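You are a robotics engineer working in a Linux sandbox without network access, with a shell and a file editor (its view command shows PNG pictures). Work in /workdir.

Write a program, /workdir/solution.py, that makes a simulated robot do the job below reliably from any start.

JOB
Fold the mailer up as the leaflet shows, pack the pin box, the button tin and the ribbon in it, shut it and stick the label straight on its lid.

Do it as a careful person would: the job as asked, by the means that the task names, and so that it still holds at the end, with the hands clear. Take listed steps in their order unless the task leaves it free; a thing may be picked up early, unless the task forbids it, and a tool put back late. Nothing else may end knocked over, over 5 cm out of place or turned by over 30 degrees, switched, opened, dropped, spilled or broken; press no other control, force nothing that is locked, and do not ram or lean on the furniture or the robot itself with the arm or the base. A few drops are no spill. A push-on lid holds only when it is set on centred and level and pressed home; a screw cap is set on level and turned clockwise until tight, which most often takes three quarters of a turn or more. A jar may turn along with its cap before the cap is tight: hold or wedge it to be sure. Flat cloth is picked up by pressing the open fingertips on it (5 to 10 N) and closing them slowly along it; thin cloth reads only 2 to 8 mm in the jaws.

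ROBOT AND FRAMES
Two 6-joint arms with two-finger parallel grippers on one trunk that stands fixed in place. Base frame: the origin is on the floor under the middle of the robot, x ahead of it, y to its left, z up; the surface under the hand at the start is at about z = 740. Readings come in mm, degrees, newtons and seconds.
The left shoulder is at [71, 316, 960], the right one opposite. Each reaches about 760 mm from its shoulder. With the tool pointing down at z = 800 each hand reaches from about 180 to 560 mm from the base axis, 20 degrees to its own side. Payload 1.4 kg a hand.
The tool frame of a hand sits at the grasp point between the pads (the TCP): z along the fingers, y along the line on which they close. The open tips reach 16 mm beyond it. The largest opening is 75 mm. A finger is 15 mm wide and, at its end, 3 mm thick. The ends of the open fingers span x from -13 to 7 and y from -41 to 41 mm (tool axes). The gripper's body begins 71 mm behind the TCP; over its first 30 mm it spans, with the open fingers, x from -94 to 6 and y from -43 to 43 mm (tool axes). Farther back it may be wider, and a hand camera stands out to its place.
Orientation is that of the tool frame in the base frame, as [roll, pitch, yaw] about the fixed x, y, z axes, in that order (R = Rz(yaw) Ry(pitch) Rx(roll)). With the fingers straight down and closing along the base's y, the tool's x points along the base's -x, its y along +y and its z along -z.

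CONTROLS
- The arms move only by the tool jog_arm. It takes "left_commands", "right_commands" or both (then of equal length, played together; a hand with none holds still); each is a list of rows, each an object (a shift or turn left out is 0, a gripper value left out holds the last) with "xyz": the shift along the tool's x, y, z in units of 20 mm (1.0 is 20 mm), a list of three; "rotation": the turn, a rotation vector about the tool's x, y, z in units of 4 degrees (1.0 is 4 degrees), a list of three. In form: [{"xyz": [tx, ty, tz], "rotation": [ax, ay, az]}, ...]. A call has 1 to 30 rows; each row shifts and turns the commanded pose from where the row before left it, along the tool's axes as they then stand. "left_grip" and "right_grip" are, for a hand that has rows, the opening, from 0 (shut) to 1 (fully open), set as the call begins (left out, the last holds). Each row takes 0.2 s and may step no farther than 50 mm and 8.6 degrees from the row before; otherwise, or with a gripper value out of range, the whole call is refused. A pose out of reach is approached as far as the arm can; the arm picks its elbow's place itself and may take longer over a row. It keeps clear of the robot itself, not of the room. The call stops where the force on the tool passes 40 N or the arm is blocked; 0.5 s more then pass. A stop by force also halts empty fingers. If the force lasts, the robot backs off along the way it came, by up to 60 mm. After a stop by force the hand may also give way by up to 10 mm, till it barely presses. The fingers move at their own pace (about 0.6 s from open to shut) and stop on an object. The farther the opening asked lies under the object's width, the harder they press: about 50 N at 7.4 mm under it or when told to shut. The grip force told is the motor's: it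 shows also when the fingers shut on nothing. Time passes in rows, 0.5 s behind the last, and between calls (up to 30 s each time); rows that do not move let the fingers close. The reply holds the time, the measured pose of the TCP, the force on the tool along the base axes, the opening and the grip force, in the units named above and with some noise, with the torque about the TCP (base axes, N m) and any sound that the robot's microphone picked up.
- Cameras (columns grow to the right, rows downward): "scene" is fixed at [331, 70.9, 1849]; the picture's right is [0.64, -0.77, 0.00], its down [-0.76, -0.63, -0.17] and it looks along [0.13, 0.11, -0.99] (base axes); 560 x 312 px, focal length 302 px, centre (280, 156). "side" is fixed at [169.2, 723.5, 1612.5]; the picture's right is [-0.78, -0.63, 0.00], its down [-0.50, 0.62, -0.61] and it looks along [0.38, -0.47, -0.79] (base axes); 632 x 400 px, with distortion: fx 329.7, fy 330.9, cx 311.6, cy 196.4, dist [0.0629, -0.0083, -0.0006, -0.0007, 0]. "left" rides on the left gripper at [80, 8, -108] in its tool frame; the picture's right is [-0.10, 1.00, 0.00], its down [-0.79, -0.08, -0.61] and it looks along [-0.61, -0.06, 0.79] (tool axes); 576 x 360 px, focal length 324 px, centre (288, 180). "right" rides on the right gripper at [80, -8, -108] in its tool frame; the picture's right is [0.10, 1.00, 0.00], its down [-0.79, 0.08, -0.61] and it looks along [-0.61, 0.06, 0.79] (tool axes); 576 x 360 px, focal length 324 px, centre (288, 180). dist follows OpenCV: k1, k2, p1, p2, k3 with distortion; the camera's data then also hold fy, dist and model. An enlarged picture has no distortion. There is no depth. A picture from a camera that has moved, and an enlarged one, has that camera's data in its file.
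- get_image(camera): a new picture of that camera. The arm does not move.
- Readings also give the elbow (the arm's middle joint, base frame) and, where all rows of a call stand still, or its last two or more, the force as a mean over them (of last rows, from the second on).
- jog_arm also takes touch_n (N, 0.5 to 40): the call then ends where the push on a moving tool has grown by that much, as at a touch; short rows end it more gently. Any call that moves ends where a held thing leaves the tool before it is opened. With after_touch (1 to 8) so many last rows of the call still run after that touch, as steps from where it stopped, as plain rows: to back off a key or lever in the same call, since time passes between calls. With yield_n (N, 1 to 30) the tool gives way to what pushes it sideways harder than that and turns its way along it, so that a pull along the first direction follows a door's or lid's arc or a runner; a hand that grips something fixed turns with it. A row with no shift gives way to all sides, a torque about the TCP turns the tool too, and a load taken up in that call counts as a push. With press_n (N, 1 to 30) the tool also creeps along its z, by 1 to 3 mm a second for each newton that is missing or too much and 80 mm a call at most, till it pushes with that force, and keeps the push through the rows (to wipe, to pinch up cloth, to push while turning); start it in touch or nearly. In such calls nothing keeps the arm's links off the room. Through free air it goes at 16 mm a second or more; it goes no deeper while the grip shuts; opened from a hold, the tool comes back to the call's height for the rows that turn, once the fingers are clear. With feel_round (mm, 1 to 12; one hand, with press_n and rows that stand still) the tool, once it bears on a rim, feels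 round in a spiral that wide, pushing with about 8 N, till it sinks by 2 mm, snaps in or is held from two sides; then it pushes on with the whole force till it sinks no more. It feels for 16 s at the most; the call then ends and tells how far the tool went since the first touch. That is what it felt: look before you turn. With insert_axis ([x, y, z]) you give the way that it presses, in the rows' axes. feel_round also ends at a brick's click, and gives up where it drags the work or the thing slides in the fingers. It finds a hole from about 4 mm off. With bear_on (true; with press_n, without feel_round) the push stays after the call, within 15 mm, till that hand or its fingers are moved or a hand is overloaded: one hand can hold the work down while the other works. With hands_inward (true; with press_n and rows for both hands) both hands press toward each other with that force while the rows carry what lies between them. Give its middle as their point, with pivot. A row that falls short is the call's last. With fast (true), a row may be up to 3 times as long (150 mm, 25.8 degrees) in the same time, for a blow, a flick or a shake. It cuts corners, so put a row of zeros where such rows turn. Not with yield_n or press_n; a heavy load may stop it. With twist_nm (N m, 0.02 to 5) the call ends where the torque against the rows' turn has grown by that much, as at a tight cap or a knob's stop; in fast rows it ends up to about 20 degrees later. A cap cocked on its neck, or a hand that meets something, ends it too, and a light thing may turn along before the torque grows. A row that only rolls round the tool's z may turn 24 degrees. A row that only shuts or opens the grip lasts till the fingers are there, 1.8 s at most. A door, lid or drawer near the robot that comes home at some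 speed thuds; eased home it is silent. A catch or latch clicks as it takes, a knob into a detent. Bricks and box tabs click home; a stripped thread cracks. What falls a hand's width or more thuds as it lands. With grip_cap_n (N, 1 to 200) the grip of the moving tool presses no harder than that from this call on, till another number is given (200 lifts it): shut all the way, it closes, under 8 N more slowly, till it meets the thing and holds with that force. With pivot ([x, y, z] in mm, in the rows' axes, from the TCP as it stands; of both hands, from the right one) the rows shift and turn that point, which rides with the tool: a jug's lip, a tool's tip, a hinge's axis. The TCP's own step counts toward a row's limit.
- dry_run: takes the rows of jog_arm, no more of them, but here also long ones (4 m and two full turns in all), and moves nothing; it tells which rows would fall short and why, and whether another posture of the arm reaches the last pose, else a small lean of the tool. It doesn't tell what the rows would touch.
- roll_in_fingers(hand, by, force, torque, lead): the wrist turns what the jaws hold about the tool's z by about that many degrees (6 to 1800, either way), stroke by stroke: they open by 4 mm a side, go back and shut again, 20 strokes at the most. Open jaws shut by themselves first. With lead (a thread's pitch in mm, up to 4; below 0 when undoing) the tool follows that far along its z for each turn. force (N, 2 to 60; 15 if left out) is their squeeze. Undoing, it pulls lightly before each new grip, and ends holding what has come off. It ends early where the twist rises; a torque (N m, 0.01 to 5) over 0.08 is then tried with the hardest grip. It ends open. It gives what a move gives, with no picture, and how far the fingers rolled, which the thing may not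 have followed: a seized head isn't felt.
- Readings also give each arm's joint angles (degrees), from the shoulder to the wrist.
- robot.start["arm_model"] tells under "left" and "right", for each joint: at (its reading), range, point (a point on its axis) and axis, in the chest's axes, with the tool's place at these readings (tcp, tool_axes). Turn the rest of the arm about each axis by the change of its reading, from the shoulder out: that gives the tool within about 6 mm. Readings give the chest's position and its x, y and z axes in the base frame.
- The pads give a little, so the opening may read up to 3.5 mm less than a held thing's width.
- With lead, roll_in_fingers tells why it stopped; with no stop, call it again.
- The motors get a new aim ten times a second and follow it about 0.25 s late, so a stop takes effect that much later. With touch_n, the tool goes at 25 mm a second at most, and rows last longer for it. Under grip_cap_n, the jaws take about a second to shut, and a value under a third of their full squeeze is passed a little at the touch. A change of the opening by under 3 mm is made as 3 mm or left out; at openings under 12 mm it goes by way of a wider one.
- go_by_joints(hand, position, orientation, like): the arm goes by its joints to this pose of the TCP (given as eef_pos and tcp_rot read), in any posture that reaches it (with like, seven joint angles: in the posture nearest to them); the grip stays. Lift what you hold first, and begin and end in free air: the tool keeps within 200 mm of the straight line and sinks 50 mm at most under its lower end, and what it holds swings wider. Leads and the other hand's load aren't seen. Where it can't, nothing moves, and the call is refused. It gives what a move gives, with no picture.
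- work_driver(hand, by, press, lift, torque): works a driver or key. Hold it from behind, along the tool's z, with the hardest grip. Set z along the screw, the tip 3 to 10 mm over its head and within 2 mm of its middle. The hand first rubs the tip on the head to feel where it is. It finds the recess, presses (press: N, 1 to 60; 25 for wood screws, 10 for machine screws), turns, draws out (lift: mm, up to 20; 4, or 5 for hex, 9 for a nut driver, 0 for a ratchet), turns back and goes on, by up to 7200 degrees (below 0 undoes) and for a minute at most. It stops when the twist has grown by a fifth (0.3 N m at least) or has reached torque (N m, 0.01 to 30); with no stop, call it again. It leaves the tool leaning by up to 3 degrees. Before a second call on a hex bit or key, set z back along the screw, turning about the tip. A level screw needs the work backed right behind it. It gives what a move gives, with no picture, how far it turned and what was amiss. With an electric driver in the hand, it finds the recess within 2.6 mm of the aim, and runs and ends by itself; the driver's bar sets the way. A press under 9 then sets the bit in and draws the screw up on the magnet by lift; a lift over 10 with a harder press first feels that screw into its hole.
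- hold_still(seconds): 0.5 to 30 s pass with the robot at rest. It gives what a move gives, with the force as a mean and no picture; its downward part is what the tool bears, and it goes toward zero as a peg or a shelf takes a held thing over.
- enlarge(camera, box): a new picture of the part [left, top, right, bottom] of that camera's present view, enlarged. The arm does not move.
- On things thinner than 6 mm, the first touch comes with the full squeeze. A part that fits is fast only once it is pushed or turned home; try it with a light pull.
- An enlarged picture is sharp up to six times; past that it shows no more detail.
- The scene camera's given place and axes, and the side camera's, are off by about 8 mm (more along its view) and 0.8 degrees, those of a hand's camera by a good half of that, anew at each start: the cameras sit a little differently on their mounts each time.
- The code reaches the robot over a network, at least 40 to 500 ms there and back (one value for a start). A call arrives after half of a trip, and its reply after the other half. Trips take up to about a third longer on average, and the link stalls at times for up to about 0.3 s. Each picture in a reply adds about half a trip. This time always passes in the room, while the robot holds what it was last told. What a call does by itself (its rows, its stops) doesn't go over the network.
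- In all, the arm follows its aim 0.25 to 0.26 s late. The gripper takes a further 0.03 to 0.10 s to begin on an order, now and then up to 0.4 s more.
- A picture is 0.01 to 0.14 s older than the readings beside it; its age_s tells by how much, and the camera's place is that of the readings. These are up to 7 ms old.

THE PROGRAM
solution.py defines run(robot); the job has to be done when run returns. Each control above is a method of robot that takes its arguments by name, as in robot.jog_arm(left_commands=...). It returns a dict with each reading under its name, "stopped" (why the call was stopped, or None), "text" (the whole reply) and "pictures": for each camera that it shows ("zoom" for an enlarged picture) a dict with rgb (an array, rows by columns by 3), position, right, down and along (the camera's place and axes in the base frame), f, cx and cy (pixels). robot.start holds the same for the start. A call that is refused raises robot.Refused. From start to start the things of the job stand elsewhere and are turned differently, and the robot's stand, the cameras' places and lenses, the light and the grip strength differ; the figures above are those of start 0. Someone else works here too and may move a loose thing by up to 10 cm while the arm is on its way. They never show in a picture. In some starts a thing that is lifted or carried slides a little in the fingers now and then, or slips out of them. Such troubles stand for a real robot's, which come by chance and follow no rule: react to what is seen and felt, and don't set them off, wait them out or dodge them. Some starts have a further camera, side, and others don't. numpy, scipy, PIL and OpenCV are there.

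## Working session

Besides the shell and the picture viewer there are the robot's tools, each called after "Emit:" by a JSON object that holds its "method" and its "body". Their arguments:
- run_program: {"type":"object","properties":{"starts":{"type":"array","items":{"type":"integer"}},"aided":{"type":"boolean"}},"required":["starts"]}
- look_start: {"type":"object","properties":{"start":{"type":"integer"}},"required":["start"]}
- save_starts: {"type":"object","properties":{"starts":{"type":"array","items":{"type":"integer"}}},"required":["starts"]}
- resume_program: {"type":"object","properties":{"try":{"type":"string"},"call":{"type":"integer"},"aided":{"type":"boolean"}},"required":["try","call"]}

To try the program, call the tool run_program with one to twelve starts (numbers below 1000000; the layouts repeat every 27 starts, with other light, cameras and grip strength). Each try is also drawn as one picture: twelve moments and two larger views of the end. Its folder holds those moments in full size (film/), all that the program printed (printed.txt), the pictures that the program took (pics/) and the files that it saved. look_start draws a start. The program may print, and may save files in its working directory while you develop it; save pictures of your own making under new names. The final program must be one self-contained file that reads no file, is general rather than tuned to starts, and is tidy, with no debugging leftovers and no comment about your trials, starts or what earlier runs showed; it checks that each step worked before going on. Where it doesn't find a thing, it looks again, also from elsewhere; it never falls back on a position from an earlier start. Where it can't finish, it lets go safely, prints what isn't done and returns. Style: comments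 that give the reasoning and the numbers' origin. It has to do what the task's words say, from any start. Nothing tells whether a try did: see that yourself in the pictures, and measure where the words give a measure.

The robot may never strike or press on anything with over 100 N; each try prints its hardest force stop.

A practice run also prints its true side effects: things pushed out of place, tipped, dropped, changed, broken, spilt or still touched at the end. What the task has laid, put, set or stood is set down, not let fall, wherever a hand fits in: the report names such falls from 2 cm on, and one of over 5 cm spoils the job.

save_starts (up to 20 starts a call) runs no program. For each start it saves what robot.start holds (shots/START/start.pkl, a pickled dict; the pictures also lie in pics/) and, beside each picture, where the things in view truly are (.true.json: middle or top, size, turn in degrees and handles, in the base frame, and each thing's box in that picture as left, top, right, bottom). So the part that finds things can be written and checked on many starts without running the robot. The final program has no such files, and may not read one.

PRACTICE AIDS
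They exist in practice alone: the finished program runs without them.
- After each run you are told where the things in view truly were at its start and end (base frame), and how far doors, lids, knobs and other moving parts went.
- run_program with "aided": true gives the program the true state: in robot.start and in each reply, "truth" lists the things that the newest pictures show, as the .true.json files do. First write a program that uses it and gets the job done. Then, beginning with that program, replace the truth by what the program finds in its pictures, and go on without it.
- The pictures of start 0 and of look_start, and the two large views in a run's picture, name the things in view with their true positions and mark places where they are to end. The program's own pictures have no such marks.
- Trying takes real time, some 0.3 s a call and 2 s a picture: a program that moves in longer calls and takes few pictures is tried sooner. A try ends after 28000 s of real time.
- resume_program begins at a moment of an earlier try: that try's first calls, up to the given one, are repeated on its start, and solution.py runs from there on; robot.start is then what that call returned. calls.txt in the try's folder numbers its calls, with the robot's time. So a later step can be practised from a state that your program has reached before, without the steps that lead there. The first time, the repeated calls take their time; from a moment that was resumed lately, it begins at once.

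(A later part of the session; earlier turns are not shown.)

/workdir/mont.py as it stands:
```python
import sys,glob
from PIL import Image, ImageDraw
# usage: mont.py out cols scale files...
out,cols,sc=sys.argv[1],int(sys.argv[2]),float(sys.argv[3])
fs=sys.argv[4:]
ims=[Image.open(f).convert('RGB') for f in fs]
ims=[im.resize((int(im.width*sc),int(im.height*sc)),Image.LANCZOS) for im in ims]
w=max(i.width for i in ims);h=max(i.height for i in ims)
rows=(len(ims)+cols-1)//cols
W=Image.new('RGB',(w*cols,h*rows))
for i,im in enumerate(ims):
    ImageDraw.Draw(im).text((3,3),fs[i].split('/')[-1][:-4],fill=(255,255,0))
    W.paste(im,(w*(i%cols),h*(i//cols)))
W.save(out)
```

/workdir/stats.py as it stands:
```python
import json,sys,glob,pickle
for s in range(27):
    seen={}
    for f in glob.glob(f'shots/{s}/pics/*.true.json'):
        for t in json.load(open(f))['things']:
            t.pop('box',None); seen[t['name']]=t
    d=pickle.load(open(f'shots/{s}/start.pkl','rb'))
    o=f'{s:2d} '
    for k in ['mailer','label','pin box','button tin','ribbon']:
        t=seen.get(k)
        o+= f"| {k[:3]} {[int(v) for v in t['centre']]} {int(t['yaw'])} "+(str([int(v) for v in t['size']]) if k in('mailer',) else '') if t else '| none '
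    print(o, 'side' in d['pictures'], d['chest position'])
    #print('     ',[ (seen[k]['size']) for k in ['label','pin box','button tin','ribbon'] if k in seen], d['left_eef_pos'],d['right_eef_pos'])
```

View /workdir/rect.png

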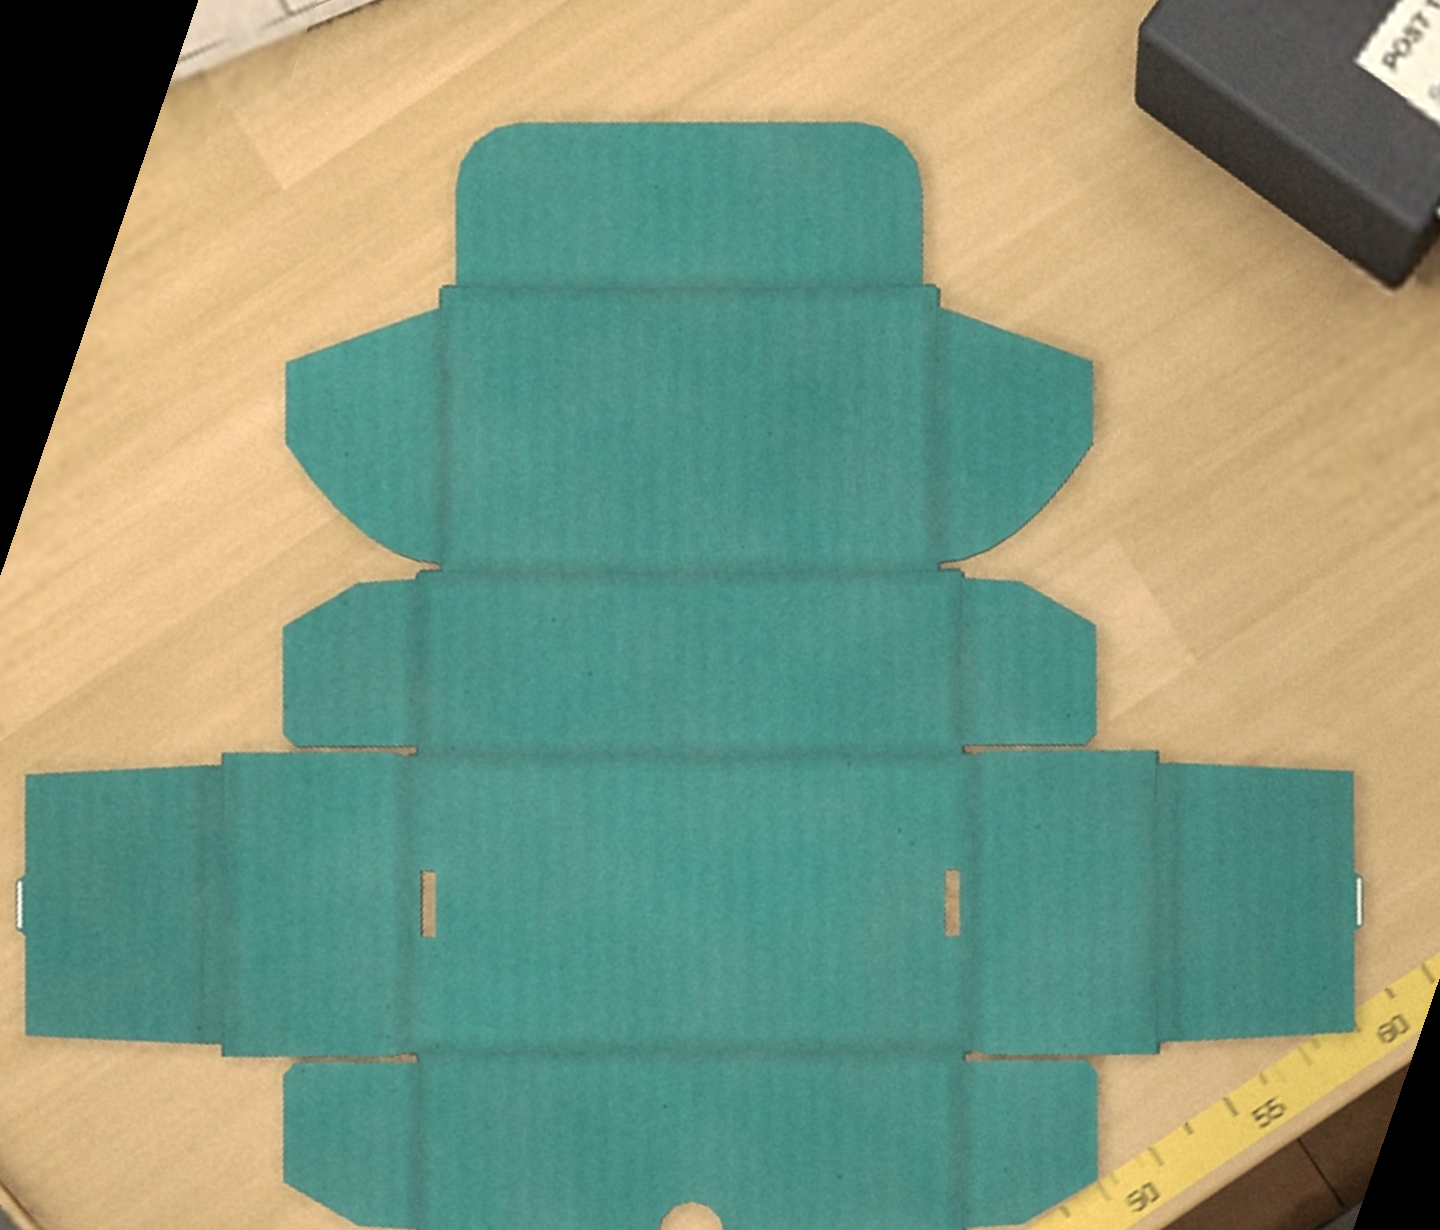

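```bash
mkdir -p /workdir/src; cd /workdir
cat > src/base.py <<'E'
import numpy as np
import cv2
from scipy.spatial.transform import Rotation as Rot
from scipy.optimize import least_squares

X, Y, Z = np.eye(3)


def vec(*a):
    return np.array(a, float)


def unit(a):
    a = np.asarray(a, float)
    return a / np.linalg.norm(a)


def turn(axis, deg):
    return Rot.from_rotvec(unit(axis) * np.radians(deg)).as_matrix()


def rotvec(R):
    return Rot.from_matrix(R).as_rotvec()


def pose(p, R=np.eye(3)):
    T = np.eye(4)
    T[:3, :3], T[:3, 3] = R, p
    return T


def inv(T):
    return pose(-T[:3, :3].T @ T[:3, 3], T[:3, :3].T)


def apply(T, pts):
    return np.asarray(pts, float) @ T[:3, :3].T + T[:3, 3]


def axes(z, x=None, y=None):
    """Tool axes with the fingers along z, and x or y as near as can be to the given one."""
    z = unit(z)
    if x is None:
        x = np.cross(y, z)
    x = unit(np.asarray(x, float) - z * (z @ np.asarray(x, float)))
    return np.column_stack([x, np.cross(z, x), z])


def between(A, B, t):
    R = A[:3, :3] @ Rot.from_rotvec(t * rotvec(A[:3, :3].T @ B[:3, :3])).as_matrix()
    return pose(A[:3, 3] + t * (B[:3, 3] - A[:3, 3]), R)


def gap(A, B):
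    return np.linalg.norm(A[:3, 3] - B[:3, 3]), np.degrees(np.linalg.norm(rotvec(A[:3, :3].T @ B[:3, :3])))


class Chain:
    """The arm's six joints, from robot.start["arm_model"] (its third entry is a dummy)."""
    REAL = [0, 1, 3, 4, 5, 6]

    def __init__(self, model, chest):
        self.q0 = np.array(model['at'])[self.REAL]
        self.axis = np.array([unit(a) for a in np.array(model['axis'])[self.REAL]])
        self.point = np.array(model['point'])[self.REAL] + chest
        self.lo, self.hi = np.array(model['range'])[self.REAL].T
        self.tool = pose(np.array(model['tcp']) + chest, Rot.from_matrix(np.array(model['tool_axes']).T).as_matrix())
        self.K = np.array([[[0, -a[2], a[1]], [a[2], 0, -a[0]], [-a[1], a[0], 0]] for a in self.axis])
        self.KK = self.K @ self.K

    def joints(self, q):
        """Tool pose, and each joint's axis and point, at these angles."""
        a = np.radians(q - self.q0)[:, None, None]
        Rs = np.eye(3) + np.sin(a) * self.K + (1 - np.cos(a)) * self.KK
        R, t, ax, pt = np.eye(3), np.zeros(3), [], []
        for Ri, w, p in zip(Rs, self.axis, self.point):
            ax.append(R @ w)
            pt.append(R @ p + t)
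            R = R @ Ri
            t = pt[-1] - R @ p
        return pose(t, R) @ self.tool, np.array(ax), np.array(pt)

    def fk(self, q):
        return self.joints(q)[0]

    def ik(self, T, q):
        """Joint angles for T near q, and what is left of the error (mm, with 1 degree as 3.5 mm)."""
        q = np.array(q, float)
        for _ in range(40):
            F, ax, pt = self.joints(q)
            e = np.r_[T[:3, 3] - F[:3, 3], 200 * rotvec(T[:3, :3] @ F[:3, :3].T)]
            if np.linalg.norm(e) < 0.05:
                break
            J = np.vstack([np.cross(ax, F[:3, 3] - pt).T, 200 * ax.T])
            dq = np.degrees(np.linalg.solve(J.T @ J + 100 * np.eye(6), J.T @ e))
            q = np.clip(q + dq * min(1, 25 / np.abs(dq).max()), self.lo, self.hi)
        return q, np.linalg.norm(e)
E
cat > src/mot0.py <<'E'
class Arm:
    def __init__(self, bot, name):
        self.bot, self.name = bot, name
        st = bot.robot.start
        self.read(st)
        self.cmd = self.T.copy()
    def read(self, r):
        n = self.name
        self.T = pose(r[n + '_eef_pos'], Rot.from_euler('xyz', r[n + '_tcp_rot'], degrees=True).as_matrix())
        self.q = np.array(r[n + '_joint angles'])[Chain.REAL]
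        self.force = np.array(r.get(n + '_mean force', r[n + '_force']))
        self.width = r[n + '_width']
    def rows(self, way, mm, deg):
        out, A = [], self.cmd
        for B in way:
            d, a = gap(A, B)
            n = max(1, int(np.ceil(max(d / mm, a / deg) - 1e-6)))
            out += [between(A, B, (i + 1) / n) for i in range(n)]
            A = B
        return out

class Bot:
    def __init__(self, robot):
        self.robot = robot
        self.L, self.R = Arm(self, 'left'), Arm(self, 'right')
        self.n = 0
    def take(self, r):
        self.L.read(r); self.R.read(r); self.last = r
    def play(self, steps, grips={}, **kw):
        n = max(len(s) for s in steps.values())
        for a, s in steps.items():
            s += [s[-1]] * (n - len(s))
        for i in range(0, n, 30):
            args = dict(kw)
            for a, s in steps.items():
                rows = []
                for B in s[i:i + 30]:
                    D = inv(a.cmd) @ B
                    rows.append({'xyz': (D[:3, 3] / 20).tolist(), 'rotation': (np.degrees(rotvec(D[:3, :3])) / 4).tolist()})
                    a.cmd = B
                args[a.name + '_commands'] = rows
                if a in grips: args[a.name + '_grip'] = grips[a]
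            r = self.robot.jog_arm(**args)
            self.take(r)
            if r['stopped']:
                print('   stopped:', r['stopped'])
                for a in steps: a.cmd = a.T.copy()
                return r
        return r
    def move(self, a, *way, mm=30, deg=7, grip=None, **kw):
        r = self.play({a: a.rows(way, mm, deg)}, {} if grip is None else {a: grip}, **kw)
        if 'press_n' in kw or 'yield_n' in kw: a.cmd = a.T.copy()
        return r
    def say(self, a, tag=''):
        print(tag, a.name, self.last['time'], a.T[:3, 3].round(1), 'err', (a.T[:3,3]-a.cmd[:3,3]).round(1), round(gap(a.T, a.cmd)[1],1), 'F', a.force.round(1), 'w', a.width, 'q', a.q.round(0))

def project(pic, pts):
    d = np.asarray(pts, float) - pic['position']
    z = d @ np.array(pic['along'])
    return np.stack([pic['cx'] + pic['f'] * (d @ np.array(pic['right'])) / z, pic['cy'] + pic['f'] * (d @ np.array(pic['down'])) / z], -1)

def zoom(robot, cam, p, size):
    pic = robot.start['pictures'][cam] if isinstance(cam, str) else None
    h, w = pic['rgb'].shape[:2]
    c = project(pic, p); s = size * pic['f'] / np.linalg.norm(np.asarray(p) - pic['position'])
    box = [max(0, c[0] - s * w / h), max(0, c[1] - s), min(w, c[0] + s * w / h), min(h, c[1] + s)]
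    return robot.enlarge(camera=cam, box=[int(round(b)) for b in box])
E
cat > exp.py <<'E'
def run(robot):
    b = Bot(robot); R = b.R; L = b.L
    p = vec(480, -40, 1050)
    for z, x, g in [((1,0,0),(0,0,-1),1), ((1,0,0),(0,1,0),1), ((1,0,0),(0,1,0),0), ((1,0,0),(0,-1,0),0), ((1,0,0),(0,0,-1),0)]:
        b.move(R, pose(p, axes(z, x=x)), grip=g); b.say(R)
        zoom(robot, 'scene', p - 80 * unit(z), 130)
        zoom(robot, 'scene', p - 20 * unit(z), 60)
E
cat src/base.py src/mot0.py exp.py > solution.py
python3 - <<'E'
exec(open('/workdir/src/base.py').read())
import pickle
np.set_printoptions(suppress=True,precision=1)
for s in (0,1,5):
  d=pickle.load(open(f'/workdir/shots/{s}/start.pkl','rb'))
  for h in ('left','right'):
    c=Chain(d['arm_model'][h],np.array(d['chest position']))
    T,ax,pt=c.joints(vec(0,0,90,0,90,0))
    print(h,T[:3].ravel(),ax.ravel(),pt.ravel())
E
```

```text
left [  -0.    -0.     1.   565.4    0.     1.     0.   300.    -1.     0.
   -0.  1239.9] [ 0.  0. -1. -0.  1.  0. -0.  1.  0. -0.  1.  0.  0. -0.  1. -1. -0.  0.] [  60.   300.   919.1   80.   300.   960.    80.   300.  1224.   325.
  300.  1284.   399.   300.  1323.5  434.3  300.  1284. ]
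right [  -0.    -0.     1.   565.3   -0.     1.     0.  -300.    -1.    -0.
   -0.  1240. ] [ 0.  0.  1.  0.  1.  0.  0.  1. -0.  0.  1. -0. -0.  0. -1.  1.  0. -0.] [  60.  -300.   919.1   80.  -300.   960.    80.  -300.  1224.   325.
 -300.  1283.9  399.  -300.  1323.5  434.3 -300.  1284. ]
left [   0.     0.     1.   565.5   -0.     1.    -0.   300.    -1.    -0.
    0.  1240.1] [ 0.  0. -1. -0.  1.  0. -0.  1.  0. -0.  1.  0. -0. -0.  1. -1.  0. -0.] [  60.1  300.   919.1   80.1  300.   960.    80.1  300.  1224.   325.1
  300.  1284.   399.1  300.  1323.6  434.4  300.  1284.1]
right [   0.    -0.     1.   565.4    0.     1.     0.  -300.    -1.     0.
    0.  1240.1] [ 0.  0.  1. -0.  1.  0. -0.  1.  0. -0.  1. -0.  0. -0. -1.  1.  0.  0.] [  60.1 -300.   919.1   80.2 -300.   960.    80.  -299.9 1224.   325.1
 -300.  1284.1  399.1 -299.9 1323.5  434.4 -300.  1284.1]
left [   0.    -0.     1.   565.4    0.     1.     0.   299.9   -1.     0.
    0.  1240.2] [ 0.  0. -1.  0.  1.  0.  0.  1. -0.  0.  1.  0. -0. -0.  1. -1.  0.  0.] [  60.1  299.9  919.3   80.1  299.9  960.2   80.1  299.9 1224.2  325.1
  299.9 1284.2  399.1  299.9 1323.7  434.4  299.9 1284.3]
right [  -0.     0.     1.   565.5   -0.     1.    -0.  -300.1   -1.    -0.
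   -0.  1240.2] [ 0.  0.  1.  0.  1.  0.  0.  1.  0.  0.  1. -0. -0.  0. -1.  1. -0. -0.] [  60.1 -300.1  919.3   80.1 -300.1  960.2   80.1 -300.1 1224.2  325.1
 -300.1 1284.2  399.1 -300.1 1323.7  434.4 -300.1 1284.2]
```

Emit:
{"method": "run_program", "body": {"starts": [0], "aided": true}}

```text
start 0: the program ran to its end; ended at 17 s after 15 calls; force stops 0; side effects: none; picture: runs/005_start0/film.png
truly, at the start (base frame, mm): mailer middle [471.0, 129.0, 741.0], turned -121.0 degrees; pin box middle [587.0, 434.0, 756.0], turned -75.0 degrees; mailer inside top [474.0, 127.0, 743.0], turned -121.0 degrees; button tin middle [510.0, 422.0, 756.0], turned -93.0 degrees; ribbon middle [664.0, 447.0, 756.0], turned -61.0 degrees; label middle [552.0, -229.0, 815.0], turned -67.0 degrees; mailer right inner wall middle [372.0, -35.0, 741.0], turned to -0.0 degrees (shut 90.0, open 0.0); mailer right wall top middle [389.0, -7.0, 741.0], turned to -0.0 degrees (shut 90.0, open 0.0); mailer right front ear middle [346.0, 74.0, 741.0], turned to -0.0 degrees (shut 90.0, open 0.0); mailer right outer wall middle [407.0, 22.0, 741.0], turned to -0.0 degrees (shut 90.0, open 0.0); mailer right back ear middle [480.0, -7.0, 741.0], turned to 0.0 degrees (shut 90.0, open 0.0); mailer front wall middle [403.0, 170.0, 741.0], turned to 0.0 degrees (shut 90.0, open 0.0); mailer right lid wing middle [551.0, -42.0, 741.0], turned to 0.0 degrees (shut 90.0, open 0.0); mailer back wall middle [539.0, 87.0, 741.0], turned to -0.0 degrees (shut 90.0, open 0.0); mailer lid middle [605.0, 47.0, 741.0], turned to -0.0 degrees (shut 90.0, open 0.0); mailer left front ear middle [461.0, 264.0, 741.0], turned to -0.0 degrees (shut 90.0, open 0.0)
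truly, at the end (base frame, mm): mailer middle [471.0, 129.0, 741.0], turned -121.0 degrees; pin box middle [587.0, 434.0, 756.0], turned -75.0 degrees; mailer inside top [474.0, 127.0, 743.0], turned -121.0 degrees; button tin middle [510.0, 422.0, 756.0], turned -93.0 degrees; ribbon middle [664.0, 447.0, 756.0], turned -61.0 degrees; label middle [552.0, -229.0, 815.0], turned -67.0 degrees; mailer right back ear middle [480.0, -7.0, 741.0], turned to 0.0 degrees (shut 90.0, open 0.0); mailer right lid wing middle [551.0, -42.0, 741.0], turned to 0.0 degrees (shut 90.0, open 0.0); mailer right outer wall middle [407.0, 22.0, 741.0], turned to -0.0 degrees (shut 90.0, open 0.0); mailer right wall top middle [389.0, -7.0, 741.0], turned to -0.0 degrees (shut 90.0, open 0.0); mailer right inner wall middle [372.0, -35.0, 741.0], turned to -0.0 degrees (shut 90.0, open 0.0); mailer back wall middle [539.0, 87.0, 741.0], turned to -0.0 degrees (shut 90.0, open 0.0); label feeder middle [592.0, -212.0, 777.0], turned -67.0 degrees; mailer lid middle [605.0, 47.0, 741.0], turned to -0.0 degrees (shut 90.0, open 0.0); mailer right front ear middle [346.0, 74.0, 741.0], turned to -0.0 degrees (shut 90.0, open 0.0); mailer tuck flap middle [669.0, 9.0, 741.0], turned to -0.0 degrees (shut 90.0, open 0.0)
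truly, parts that move: mailer right inner wall turns from 90 (shut) to 0 (open) degrees: -0 at the start, -0 to -0 on the way, -0 at the end; mailer right wall top turns from 90 (shut) to 0 (open) degrees: -0 at the start, -0 to -0 on the way, -0 at the end; mailer right front ear turns from 90 (shut) to 0 (open) degrees: -0 at the start, -0 to -0 on the way, -0 at the end; mailer right outer wall turns from 90 (shut) to 0 (open) degrees: -0 at the start, -0 to -0 on the way, -0 at the end; mailer right back ear turns from 90 (shut) to 0 (open) degrees: 0 at the start, 0 to 0 on the way, 0 at the end; mailer front wall turns from 90 (shut) to 0 (open) degrees: 0 at the start, 0 to 0 on the way, 0 at the end; mailer right lid wing turns from 90 (shut) to 0 (open) degrees: 0 at the start, 0 to 0 on the way, 0 at the end; mailer back wall turns from 90 (shut) to 0 (open) degrees: -0 at the start, -0 to -0 on the way, -0 at the end
 right 3.3 [ 478.5  -37.4 1057.3] err [-1.5  2.6  7.3] 0.7 F [-0.8  0.4  1.3] w 75.0 q [ 46.  10. 122. -42. 136.   0.]
 right 7.8 [ 479.3  -38.4 1054.6] err [-0.7  1.6  4.6] 0.4 F [-0.1  1.4  1.8] w 75.0 q [ 41.  11. 134. -55. 131.  90.]
 right 10.4 [ 479.6  -38.1 1054.3] err [-0.4  1.9  4.3] 0.3 F [-1.1  0.3  2.1] w 0.0 q [ 41.  11. 134. -55. 131.  90.]
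 right 13.3 [ 481.4  -40.5 1055.6] err [ 1.4 -0.5  5.6] 151.0 F [1.5 1.7 0.9] w 0.0 q [ 41.  17. 135. -64. 131. 117.]
 right 15.4 [ 480.7  -39.7 1053.8] err [0.7 0.3 3.8] 119.4 F [-0.3 -0.3  2.5] w 0.0 q [ 41.  17. 135. -65. 131. 118.]
```

```bash
cd /workdir; python3 mont.py m1.png 2 1.3 $(ls runs/005_start0/pics/*zoom.png | head -6)
```

```text
(no output)
```

View /workdir/m1.png

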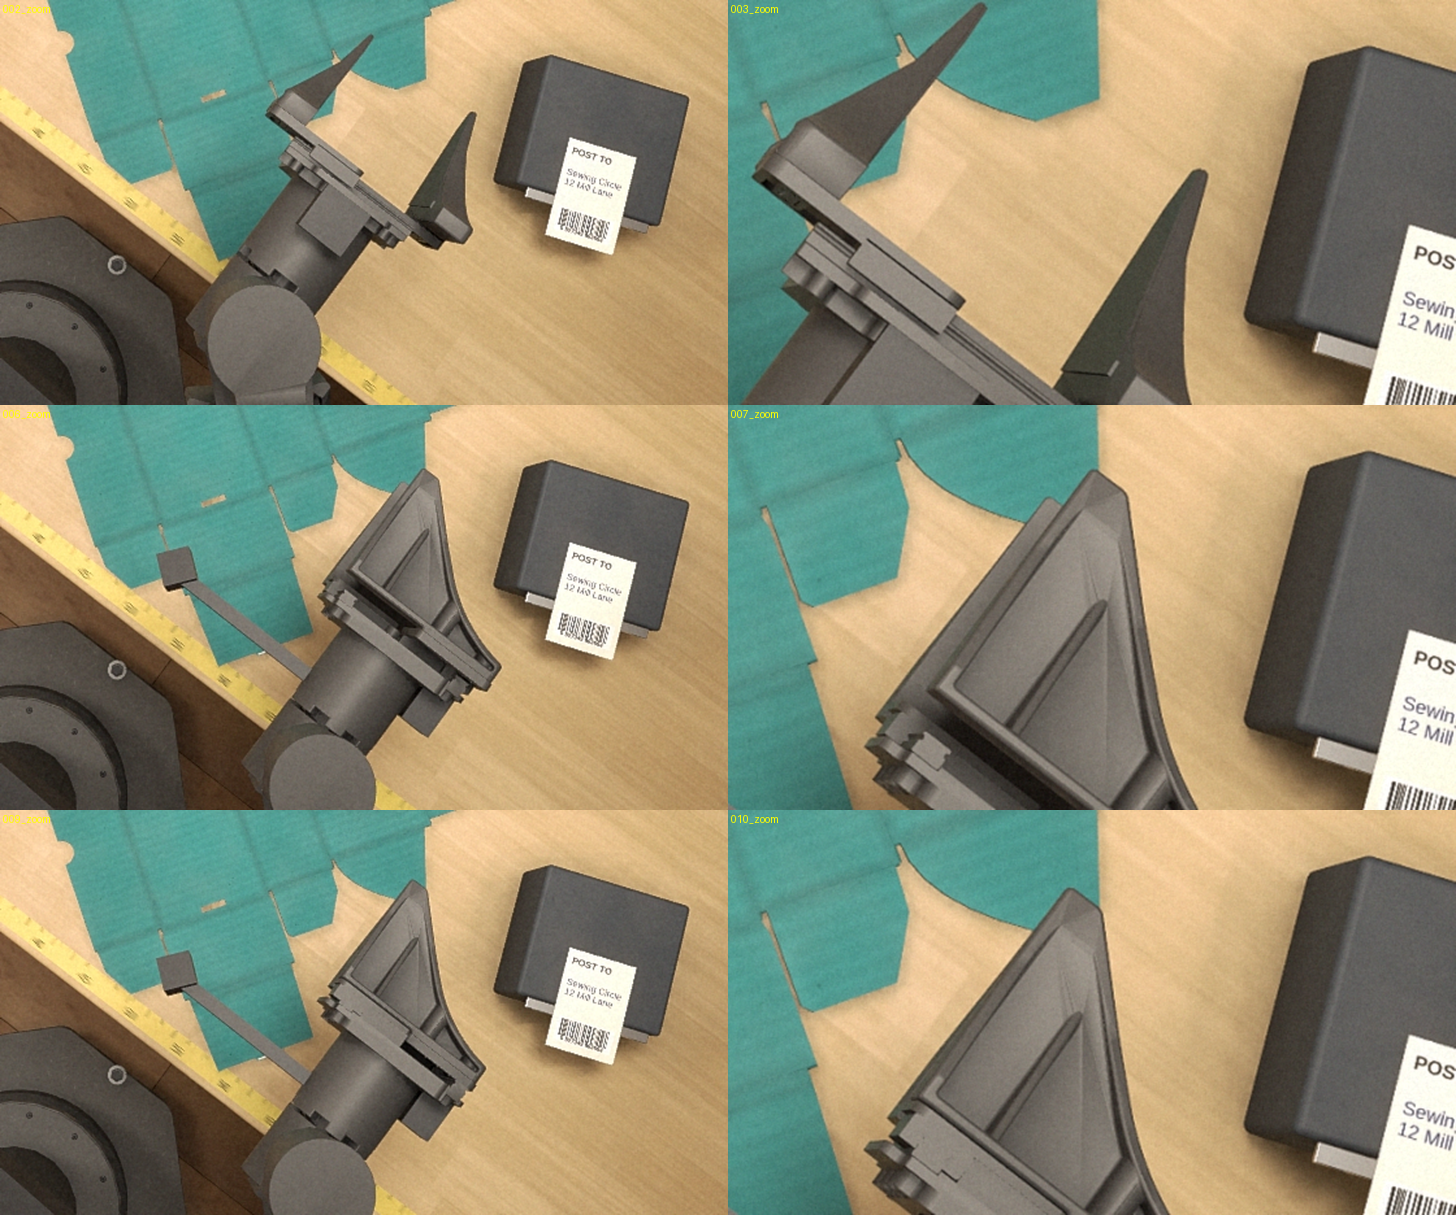

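```bash
cd /workdir; cat > rect2.py <<'E'
exec(open('/workdir/src/base.py').read())
import json
S=4
outs=[]
for n,p,R,a1,off in [(2,vec(478.5,-37.4,1057.3),axes((1,0,0),x=(0,0,-1)),1,vec(-5,0,0)),(9,vec(479.6,-38.1,1054.3),axes((1,0,0),x=(0,1,0)),0,vec(0,0,0))]:
    u,v=np.meshgrid(np.arange(-120,110,1/S),np.arange(-190,50,1/S))
    P=p+R@off+u[...,None]*R[:,a1]+v[...,None]*R[:,2]
    j=json.load(open(f'runs/005_start0/pics/{n:03d}_zoom.json'));im=cv2.imread(f'runs/005_start0/pics/{n:03d}_zoom.png')
    d=P-np.array(j['position']);z=d@np.array(j['along'])
    x=(j['cx']+j['f']*(d@np.array(j['right']))/z-.5).astype('f4');y=(j['cy']+j['f']*(d@np.array(j['down']))/z-.5).astype('f4')
    w=cv2.remap(im,x,y,cv2.INTER_CUBIC)
    for k in range(-120,110,20):
        cv2.line(w,((k+120)*S,0),((k+120)*S,w.shape[0]),(255,0,0),1); cv2.putText(w,str(k),((k+120)*S,12),0,.4,(0,0,255))
    for k in range(-180,50,20):
        cv2.line(w,(0,(k+190)*S),(w.shape[1],(k+190)*S),(255,0,0),1); cv2.putText(w,str(k),(0,(k+190)*S),0,.4,(0,0,255))
    outs.append(w)
cv2.imwrite('m1.png',np.hstack(outs))
E
python3 rect2.py
```

```text
(no output)
```

View /workdir/m1.png

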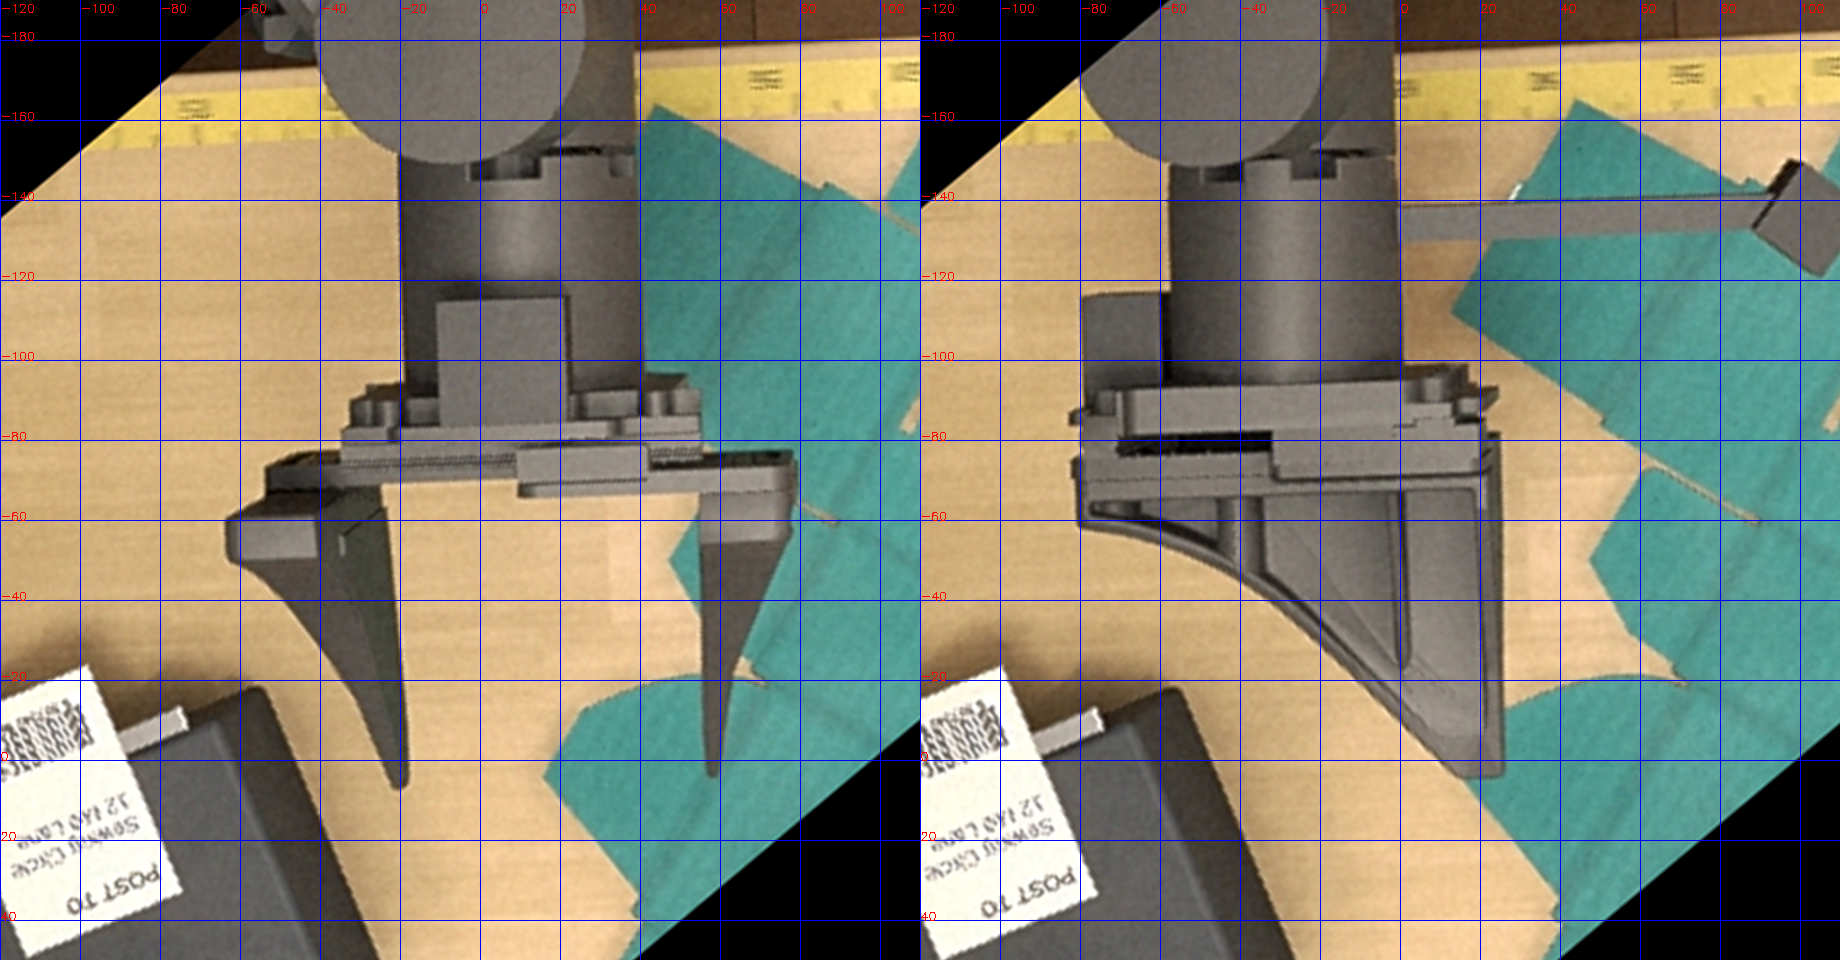

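```bash
cd /workdir
cat >> src/mot0.py <<'E'

def solve(a, T):
    best = None
    for seed in (a.q, vec(a.q[0], 30, 80, 30, 90, 0), vec(a.q[0], 30, 80, 30, 90, 80), vec(a.q[0], 30, 80, 30, 90, -80)):
        q, e = a.chain.ik(T, seed)
        if best is None or e < best[1]: best = q, e
        if e < 0.5: break
    return best

def travel(b, a, T, grip=None, mm=40, deg=8):
    q1, e = solve(a, T)
    if e > 1: print('   UNREACHABLE', a.name, T[:3,3].round(), round(e,1), q1.round())
    q0 = a.chain.ik(a.cmd, a.q)[0]
    n = int(np.abs(q1 - q0).max() / 20) + 1
    way = [pose(a.cmd[:3, 3] + t * (T[:3, 3] - a.cmd[:3, 3]), a.chain.fk(q0 + t * (q1 - q0))[:3, :3]) for t in np.arange(1, n) / n] + [T]
    return b.move(a, *way, mm=mm, deg=deg, grip=grip)

def truth(r, name):
    for t in r['truth']:
        if t['name'] == name: return t

def setup(robot):
    import pickle
    b = Bot(robot)
    st = robot.start if 'arm_model' in robot.start else pickle.load(open('/workdir/shots/0/start.pkl', 'rb'))
    for a in (b.L, b.R): a.chain = Chain(st['arm_model'][a.name], np.array(st['chest position']))
    return b

PARK = {'left': pose(vec(230, 480, 1000), axes(-Z, x=-X)), 'right': pose(vec(230, -480, 1000), axes(-Z, x=-X))}
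E
cat > exp.py <<'E'
def run(robot):
    import pickle
    b = setup(robot); R = b.R; L = b.L
    m = truth(robot.start, 'mailer'); M = pose(vec(*m['centre'][:2], 740), turn(Z, m['yaw']))
    rng = np.random.default_rng(1)
    data = []
    for a in (L, R): travel(b, a, PARK[a.name])
    for a in (L, R):
        k = 0
        while k < 24:
            p = apply(M, [rng.uniform(-120, 120), rng.uniform(-90, 100), rng.uniform(60, 170)])
            Rm = turn(Z, rng.uniform(-180, 180)) @ turn(vec(*rng.normal(size=2), 0), rng.uniform(0, 45)) @ axes(-Z, x=-X)
            T = pose(p, Rm)
            q, e = solve(a, T)
            if e > .5 or np.min(np.r_[q - a.chain.lo, a.chain.hi - q]) < 5: continue
            if apply(T, [[90, 0, -120], [-95, 60, -50], [-95, -60, -50]])[:, 2].min() < 840: continue
            c = apply(T, [80, 0, -108]); d = Rm @ vec(-.5, 0, .86); hit = apply(inv(M), c + d * (740 - c[2]) / d[2])
            if d[2] > -.5 or np.hypot(hit[0], hit[1] - 40) > 110: continue
            k += 1
            travel(b, a, T); robot.hold_still(seconds=.5); r = robot.hold_still(seconds=.5); b.take(r)
            pic = robot.get_image(camera=a.name)['pictures'][a.name]
            data.append(dict(hand=a.name, pic=pic, q=a.q, T=a.T, cmd=a.cmd, F=a.force))
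        travel(b, a, PARK[a.name])
    pickle.dump(dict(M=M, data=data, model=robot.start['arm_model'], chest=robot.start['chest position']), open('data.pkl', 'wb'))
E
cat src/base.py src/mot0.py exp.py > solution.py
```

```text
(no output)
```

Emit:
{"method": "run_program", "body": {"starts": [2,19], "aided": true}}

```text
start 2: the program ran to its end; ended at 325 s after 196 calls; force stops 0; side effects: none; picture: runs/006_start2/film.png
truly, at the start (base frame, mm): mailer middle [342.0, -5.0, 741.0], turned -86.0 degrees; pin box middle [394.0, 351.0, 756.0], turned 142.0 degrees; mailer inside top [346.0, -5.0, 743.0], turned -86.0 degrees; button tin middle [448.0, 407.0, 756.0], turned 124.0 degrees; ribbon middle [339.0, 294.0, 756.0], turned 156.0 degrees; label middle [576.0, -270.0, 815.0], turned -113.0 degrees; mailer front wall middle [263.0, -11.0, 741.0], turned to 0.0 degrees (shut 90.0, open 0.0); mailer right front ear middle [273.0, -122.0, 741.0], turned to -0.0 degrees (shut 90.0, open 0.0); mailer right outer wall middle [351.0, -129.0, 741.0], turned to -0.0 degrees (shut 90.0, open 0.0); mailer left front ear middle [256.0, 100.0, 741.0], turned to -0.0 degrees (shut 90.0, open 0.0); mailer back wall middle [422.0, 1.0, 741.0], turned to -0.0 degrees (shut 90.0, open 0.0); mailer right wall top middle [354.0, -162.0, 741.0], turned to -0.0 degrees (shut 90.0, open 0.0); mailer left outer wall middle [333.0, 119.0, 741.0], turned to -0.0 degrees (shut 90.0, open 0.0); mailer right back ear middle [428.0, -110.0, 741.0], turned to 0.0 degrees (shut 90.0, open 0.0); mailer right inner wall middle [356.0, -195.0, 741.0], turned to -0.0 degrees (shut 90.0, open 0.0); mailer left wall top middle [330.0, 153.0, 741.0], turned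 to -0.0 degrees (shut 90.0, open 0.0)
truly, at the end (base frame, mm): mailer middle [342.0, -5.0, 741.0], turned -86.0 degrees; pin box middle [394.0, 351.0, 756.0], turned 142.0 degrees; mailer inside top [346.0, -5.0, 743.0], turned -86.0 degrees; button tin middle [448.0, 407.0, 756.0], turned 124.0 degrees; ribbon middle [339.0, 294.0, 756.0], turned 156.0 degrees; label middle [576.0, -270.0, 815.0], turned -113.0 degrees; parts board middle [394.0, 351.0, 744.0], turned 136.0 degrees; mailer left inner wall middle [328.0, 185.0, 741.0], turned to -0.0 degrees (shut 90.0, open 0.0); mailer right inner wall middle [356.0, -195.0, 741.0], turned to -0.0 degrees (shut 90.0, open 0.0); mailer right wall top middle [354.0, -162.0, 741.0], turned to -0.0 degrees (shut 90.0, open 0.0); mailer left wall top middle [330.0, 153.0, 741.0], turned to -0.0 degrees (shut 90.0, open 0.0); mailer right front ear middle [273.0, -122.0, 741.0], turned to -0.0 degrees (shut 90.0, open 0.0); mailer right outer wall middle [351.0, -129.0, 741.0], turned to -0.0 degrees (shut 90.0, open 0.0)
truly, parts that move: mailer front wall turns from 90 (shut) to 0 (open) degrees: 0 at the start, 0 to 0 on the way, 0 at the end; mailer right front ear turns from 90 (shut) to 0 (open) degrees: -0 at the start, -0 to -0 on the way, -0 at the end; mailer right outer wall turns from 90 (shut) to 0 (open) degrees: -0 at the start, -0 to -0 on the way, -0 at the end; mailer left front ear turns from 90 (shut) to 0 (open) degrees: -0 at the start, -0 to -0 on the way, -0 at the end; mailer back wall turns from 90 (shut) to 0 (open) degrees: -0 at the start, -0 to -0 on the way, -0 at the end; mailer right wall top turns from 90 (shut) to 0 (open) degrees: -0 at the start, -0 to -0 on the way, -0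 at the end; mailer left outer wall turns from 90 (shut) to 0 (open) degrees: -0 at the start, -0 to -0 on the way, -0 at the end; mailer right back ear turns from 90 (shut) to 0 (open) degrees: 0 at the start, 0 to 0 on the way, 0 at the end

start 19: the program ran to its end; ended at 337 s after 196 calls; force stops 0; side effects: none; picture: runs/006_start19/film.png
truly, at the start (base frame, mm): mailer middle [359.0, 32.0, 741.0], turned -83.0 degrees; pin box middle [530.0, 335.0, 756.0], turned -36.0 degrees; mailer inside top [363.0, 33.0, 743.0], turned -83.0 degrees; button tin middle [478.0, 277.0, 756.0], turned -54.0 degrees; ribbon middle [582.0, 393.0, 756.0], turned -22.0 degrees; label middle [545.0, -230.0, 815.0], turned -114.0 degrees; mailer right front ear middle [295.0, -88.0, 741.0], turned to -0.0 degrees (shut 90.0, open 0.0); mailer front wall middle [281.0, 23.0, 741.0], turned to 0.0 degrees (shut 90.0, open 0.0); mailer right outer wall middle [374.0, -91.0, 741.0], turned to -0.0 degrees (shut 90.0, open 0.0); mailer right wall top middle [378.0, -124.0, 741.0], turned to -0.0 degrees (shut 90.0, open 0.0); mailer right inner wall middle [382.0, -157.0, 741.0], turned to -0.0 degrees (shut 90.0, open 0.0); mailer right back ear middle [450.0, -69.0, 741.0], turned to 0.0 degrees (shut 90.0, open 0.0); mailer left front ear middle [268.0, 133.0, 741.0], turned to -0.0 degrees (shut 90.0, open 0.0); mailer back wall middle [438.0, 42.0, 741.0], turned to -0.0 degrees (shut 90.0, open 0.0); mailer left outer wall middle [344.0, 155.0, 741.0], turned to -0.0 degrees (shut 90.0, open 0.0); mailer left wall top middle [340.0, 189.0, 741.0], turned to -0.0 degrees (shut 90.0, open 0.0)
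truly, at the end (base frame, mm): mailer middle [359.0, 32.0, 741.0], turned -83.0 degrees; pin box middle [530.0, 335.0, 756.0], turned -36.0 degrees; mailer inside top [363.0, 33.0, 743.0], turned -83.0 degrees; button tin middle [478.0, 277.0, 756.0], turned -54.0 degrees; ribbon middle [582.0, 393.0, 756.0], turned -22.0 degrees; label middle [545.0, -230.0, 815.0], turned -114.0 degrees; mailer left inner wall middle [336.0, 222.0, 741.0], turned to -0.0 degrees (shut 90.0, open 0.0); mailer left wall top middle [340.0, 189.0, 741.0], turned to -0.0 degrees (shut 90.0, open 0.0); parts board middle [530.0, 335.0, 744.0], turned -42.0 degrees; mailer left outer wall middle [344.0, 155.0, 741.0], turned to -0.0 degrees (shut 90.0, open 0.0); mailer left front ear middle [268.0, 133.0, 741.0], turned to -0.0 degrees (shut 90.0, open 0.0); mailer right inner wall middle [382.0, -157.0, 741.0], turned to -0.0 degrees (shut 90.0, open 0.0)
truly, parts that move: mailer right front ear turns from 90 (shut) to 0 (open) degrees: -0 at the start, -0 to -0 on the way, -0 at the end; mailer front wall turns from 90 (shut) to 0 (open) degrees: 0 at the start, 0 to 0 on the way, 0 at the end; mailer right outer wall turns from 90 (shut) to 0 (open) degrees: -0 at the start, -0 to -0 on the way, -0 at the end; mailer right wall top turns from 90 (shut) to 0 (open) degrees: -0 at the start, -0 to -0 on the way, -0 at the end; mailer right inner wall turns from 90 (shut) to 0 (open) degrees: -0 at the start, -0 to -0 on the way, -0 at the end; mailer right back ear turns from 90 (shut) to 0 (open) degrees: 0 at the start, 0 to 0 on the way, 0 at the end; mailer left front ear turns from 90 (shut) to 0 (open) degrees: -0 at the start, -0 to -0 on the way, -0 at the end; mailer back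 wall turns from 90 (shut) to 0 (open) degrees: -0 at the start, -0 to -0 on the way, -0 at the end
```

```bash
cd /workdir; ls runs; python3 mont.py m1.png 4 .8 $(ls runs/*_start2/pics/*left.png | sed -n 2,13p)
```

```text
003_start0
004_start0
005_start0
006_start19
006_start2
```

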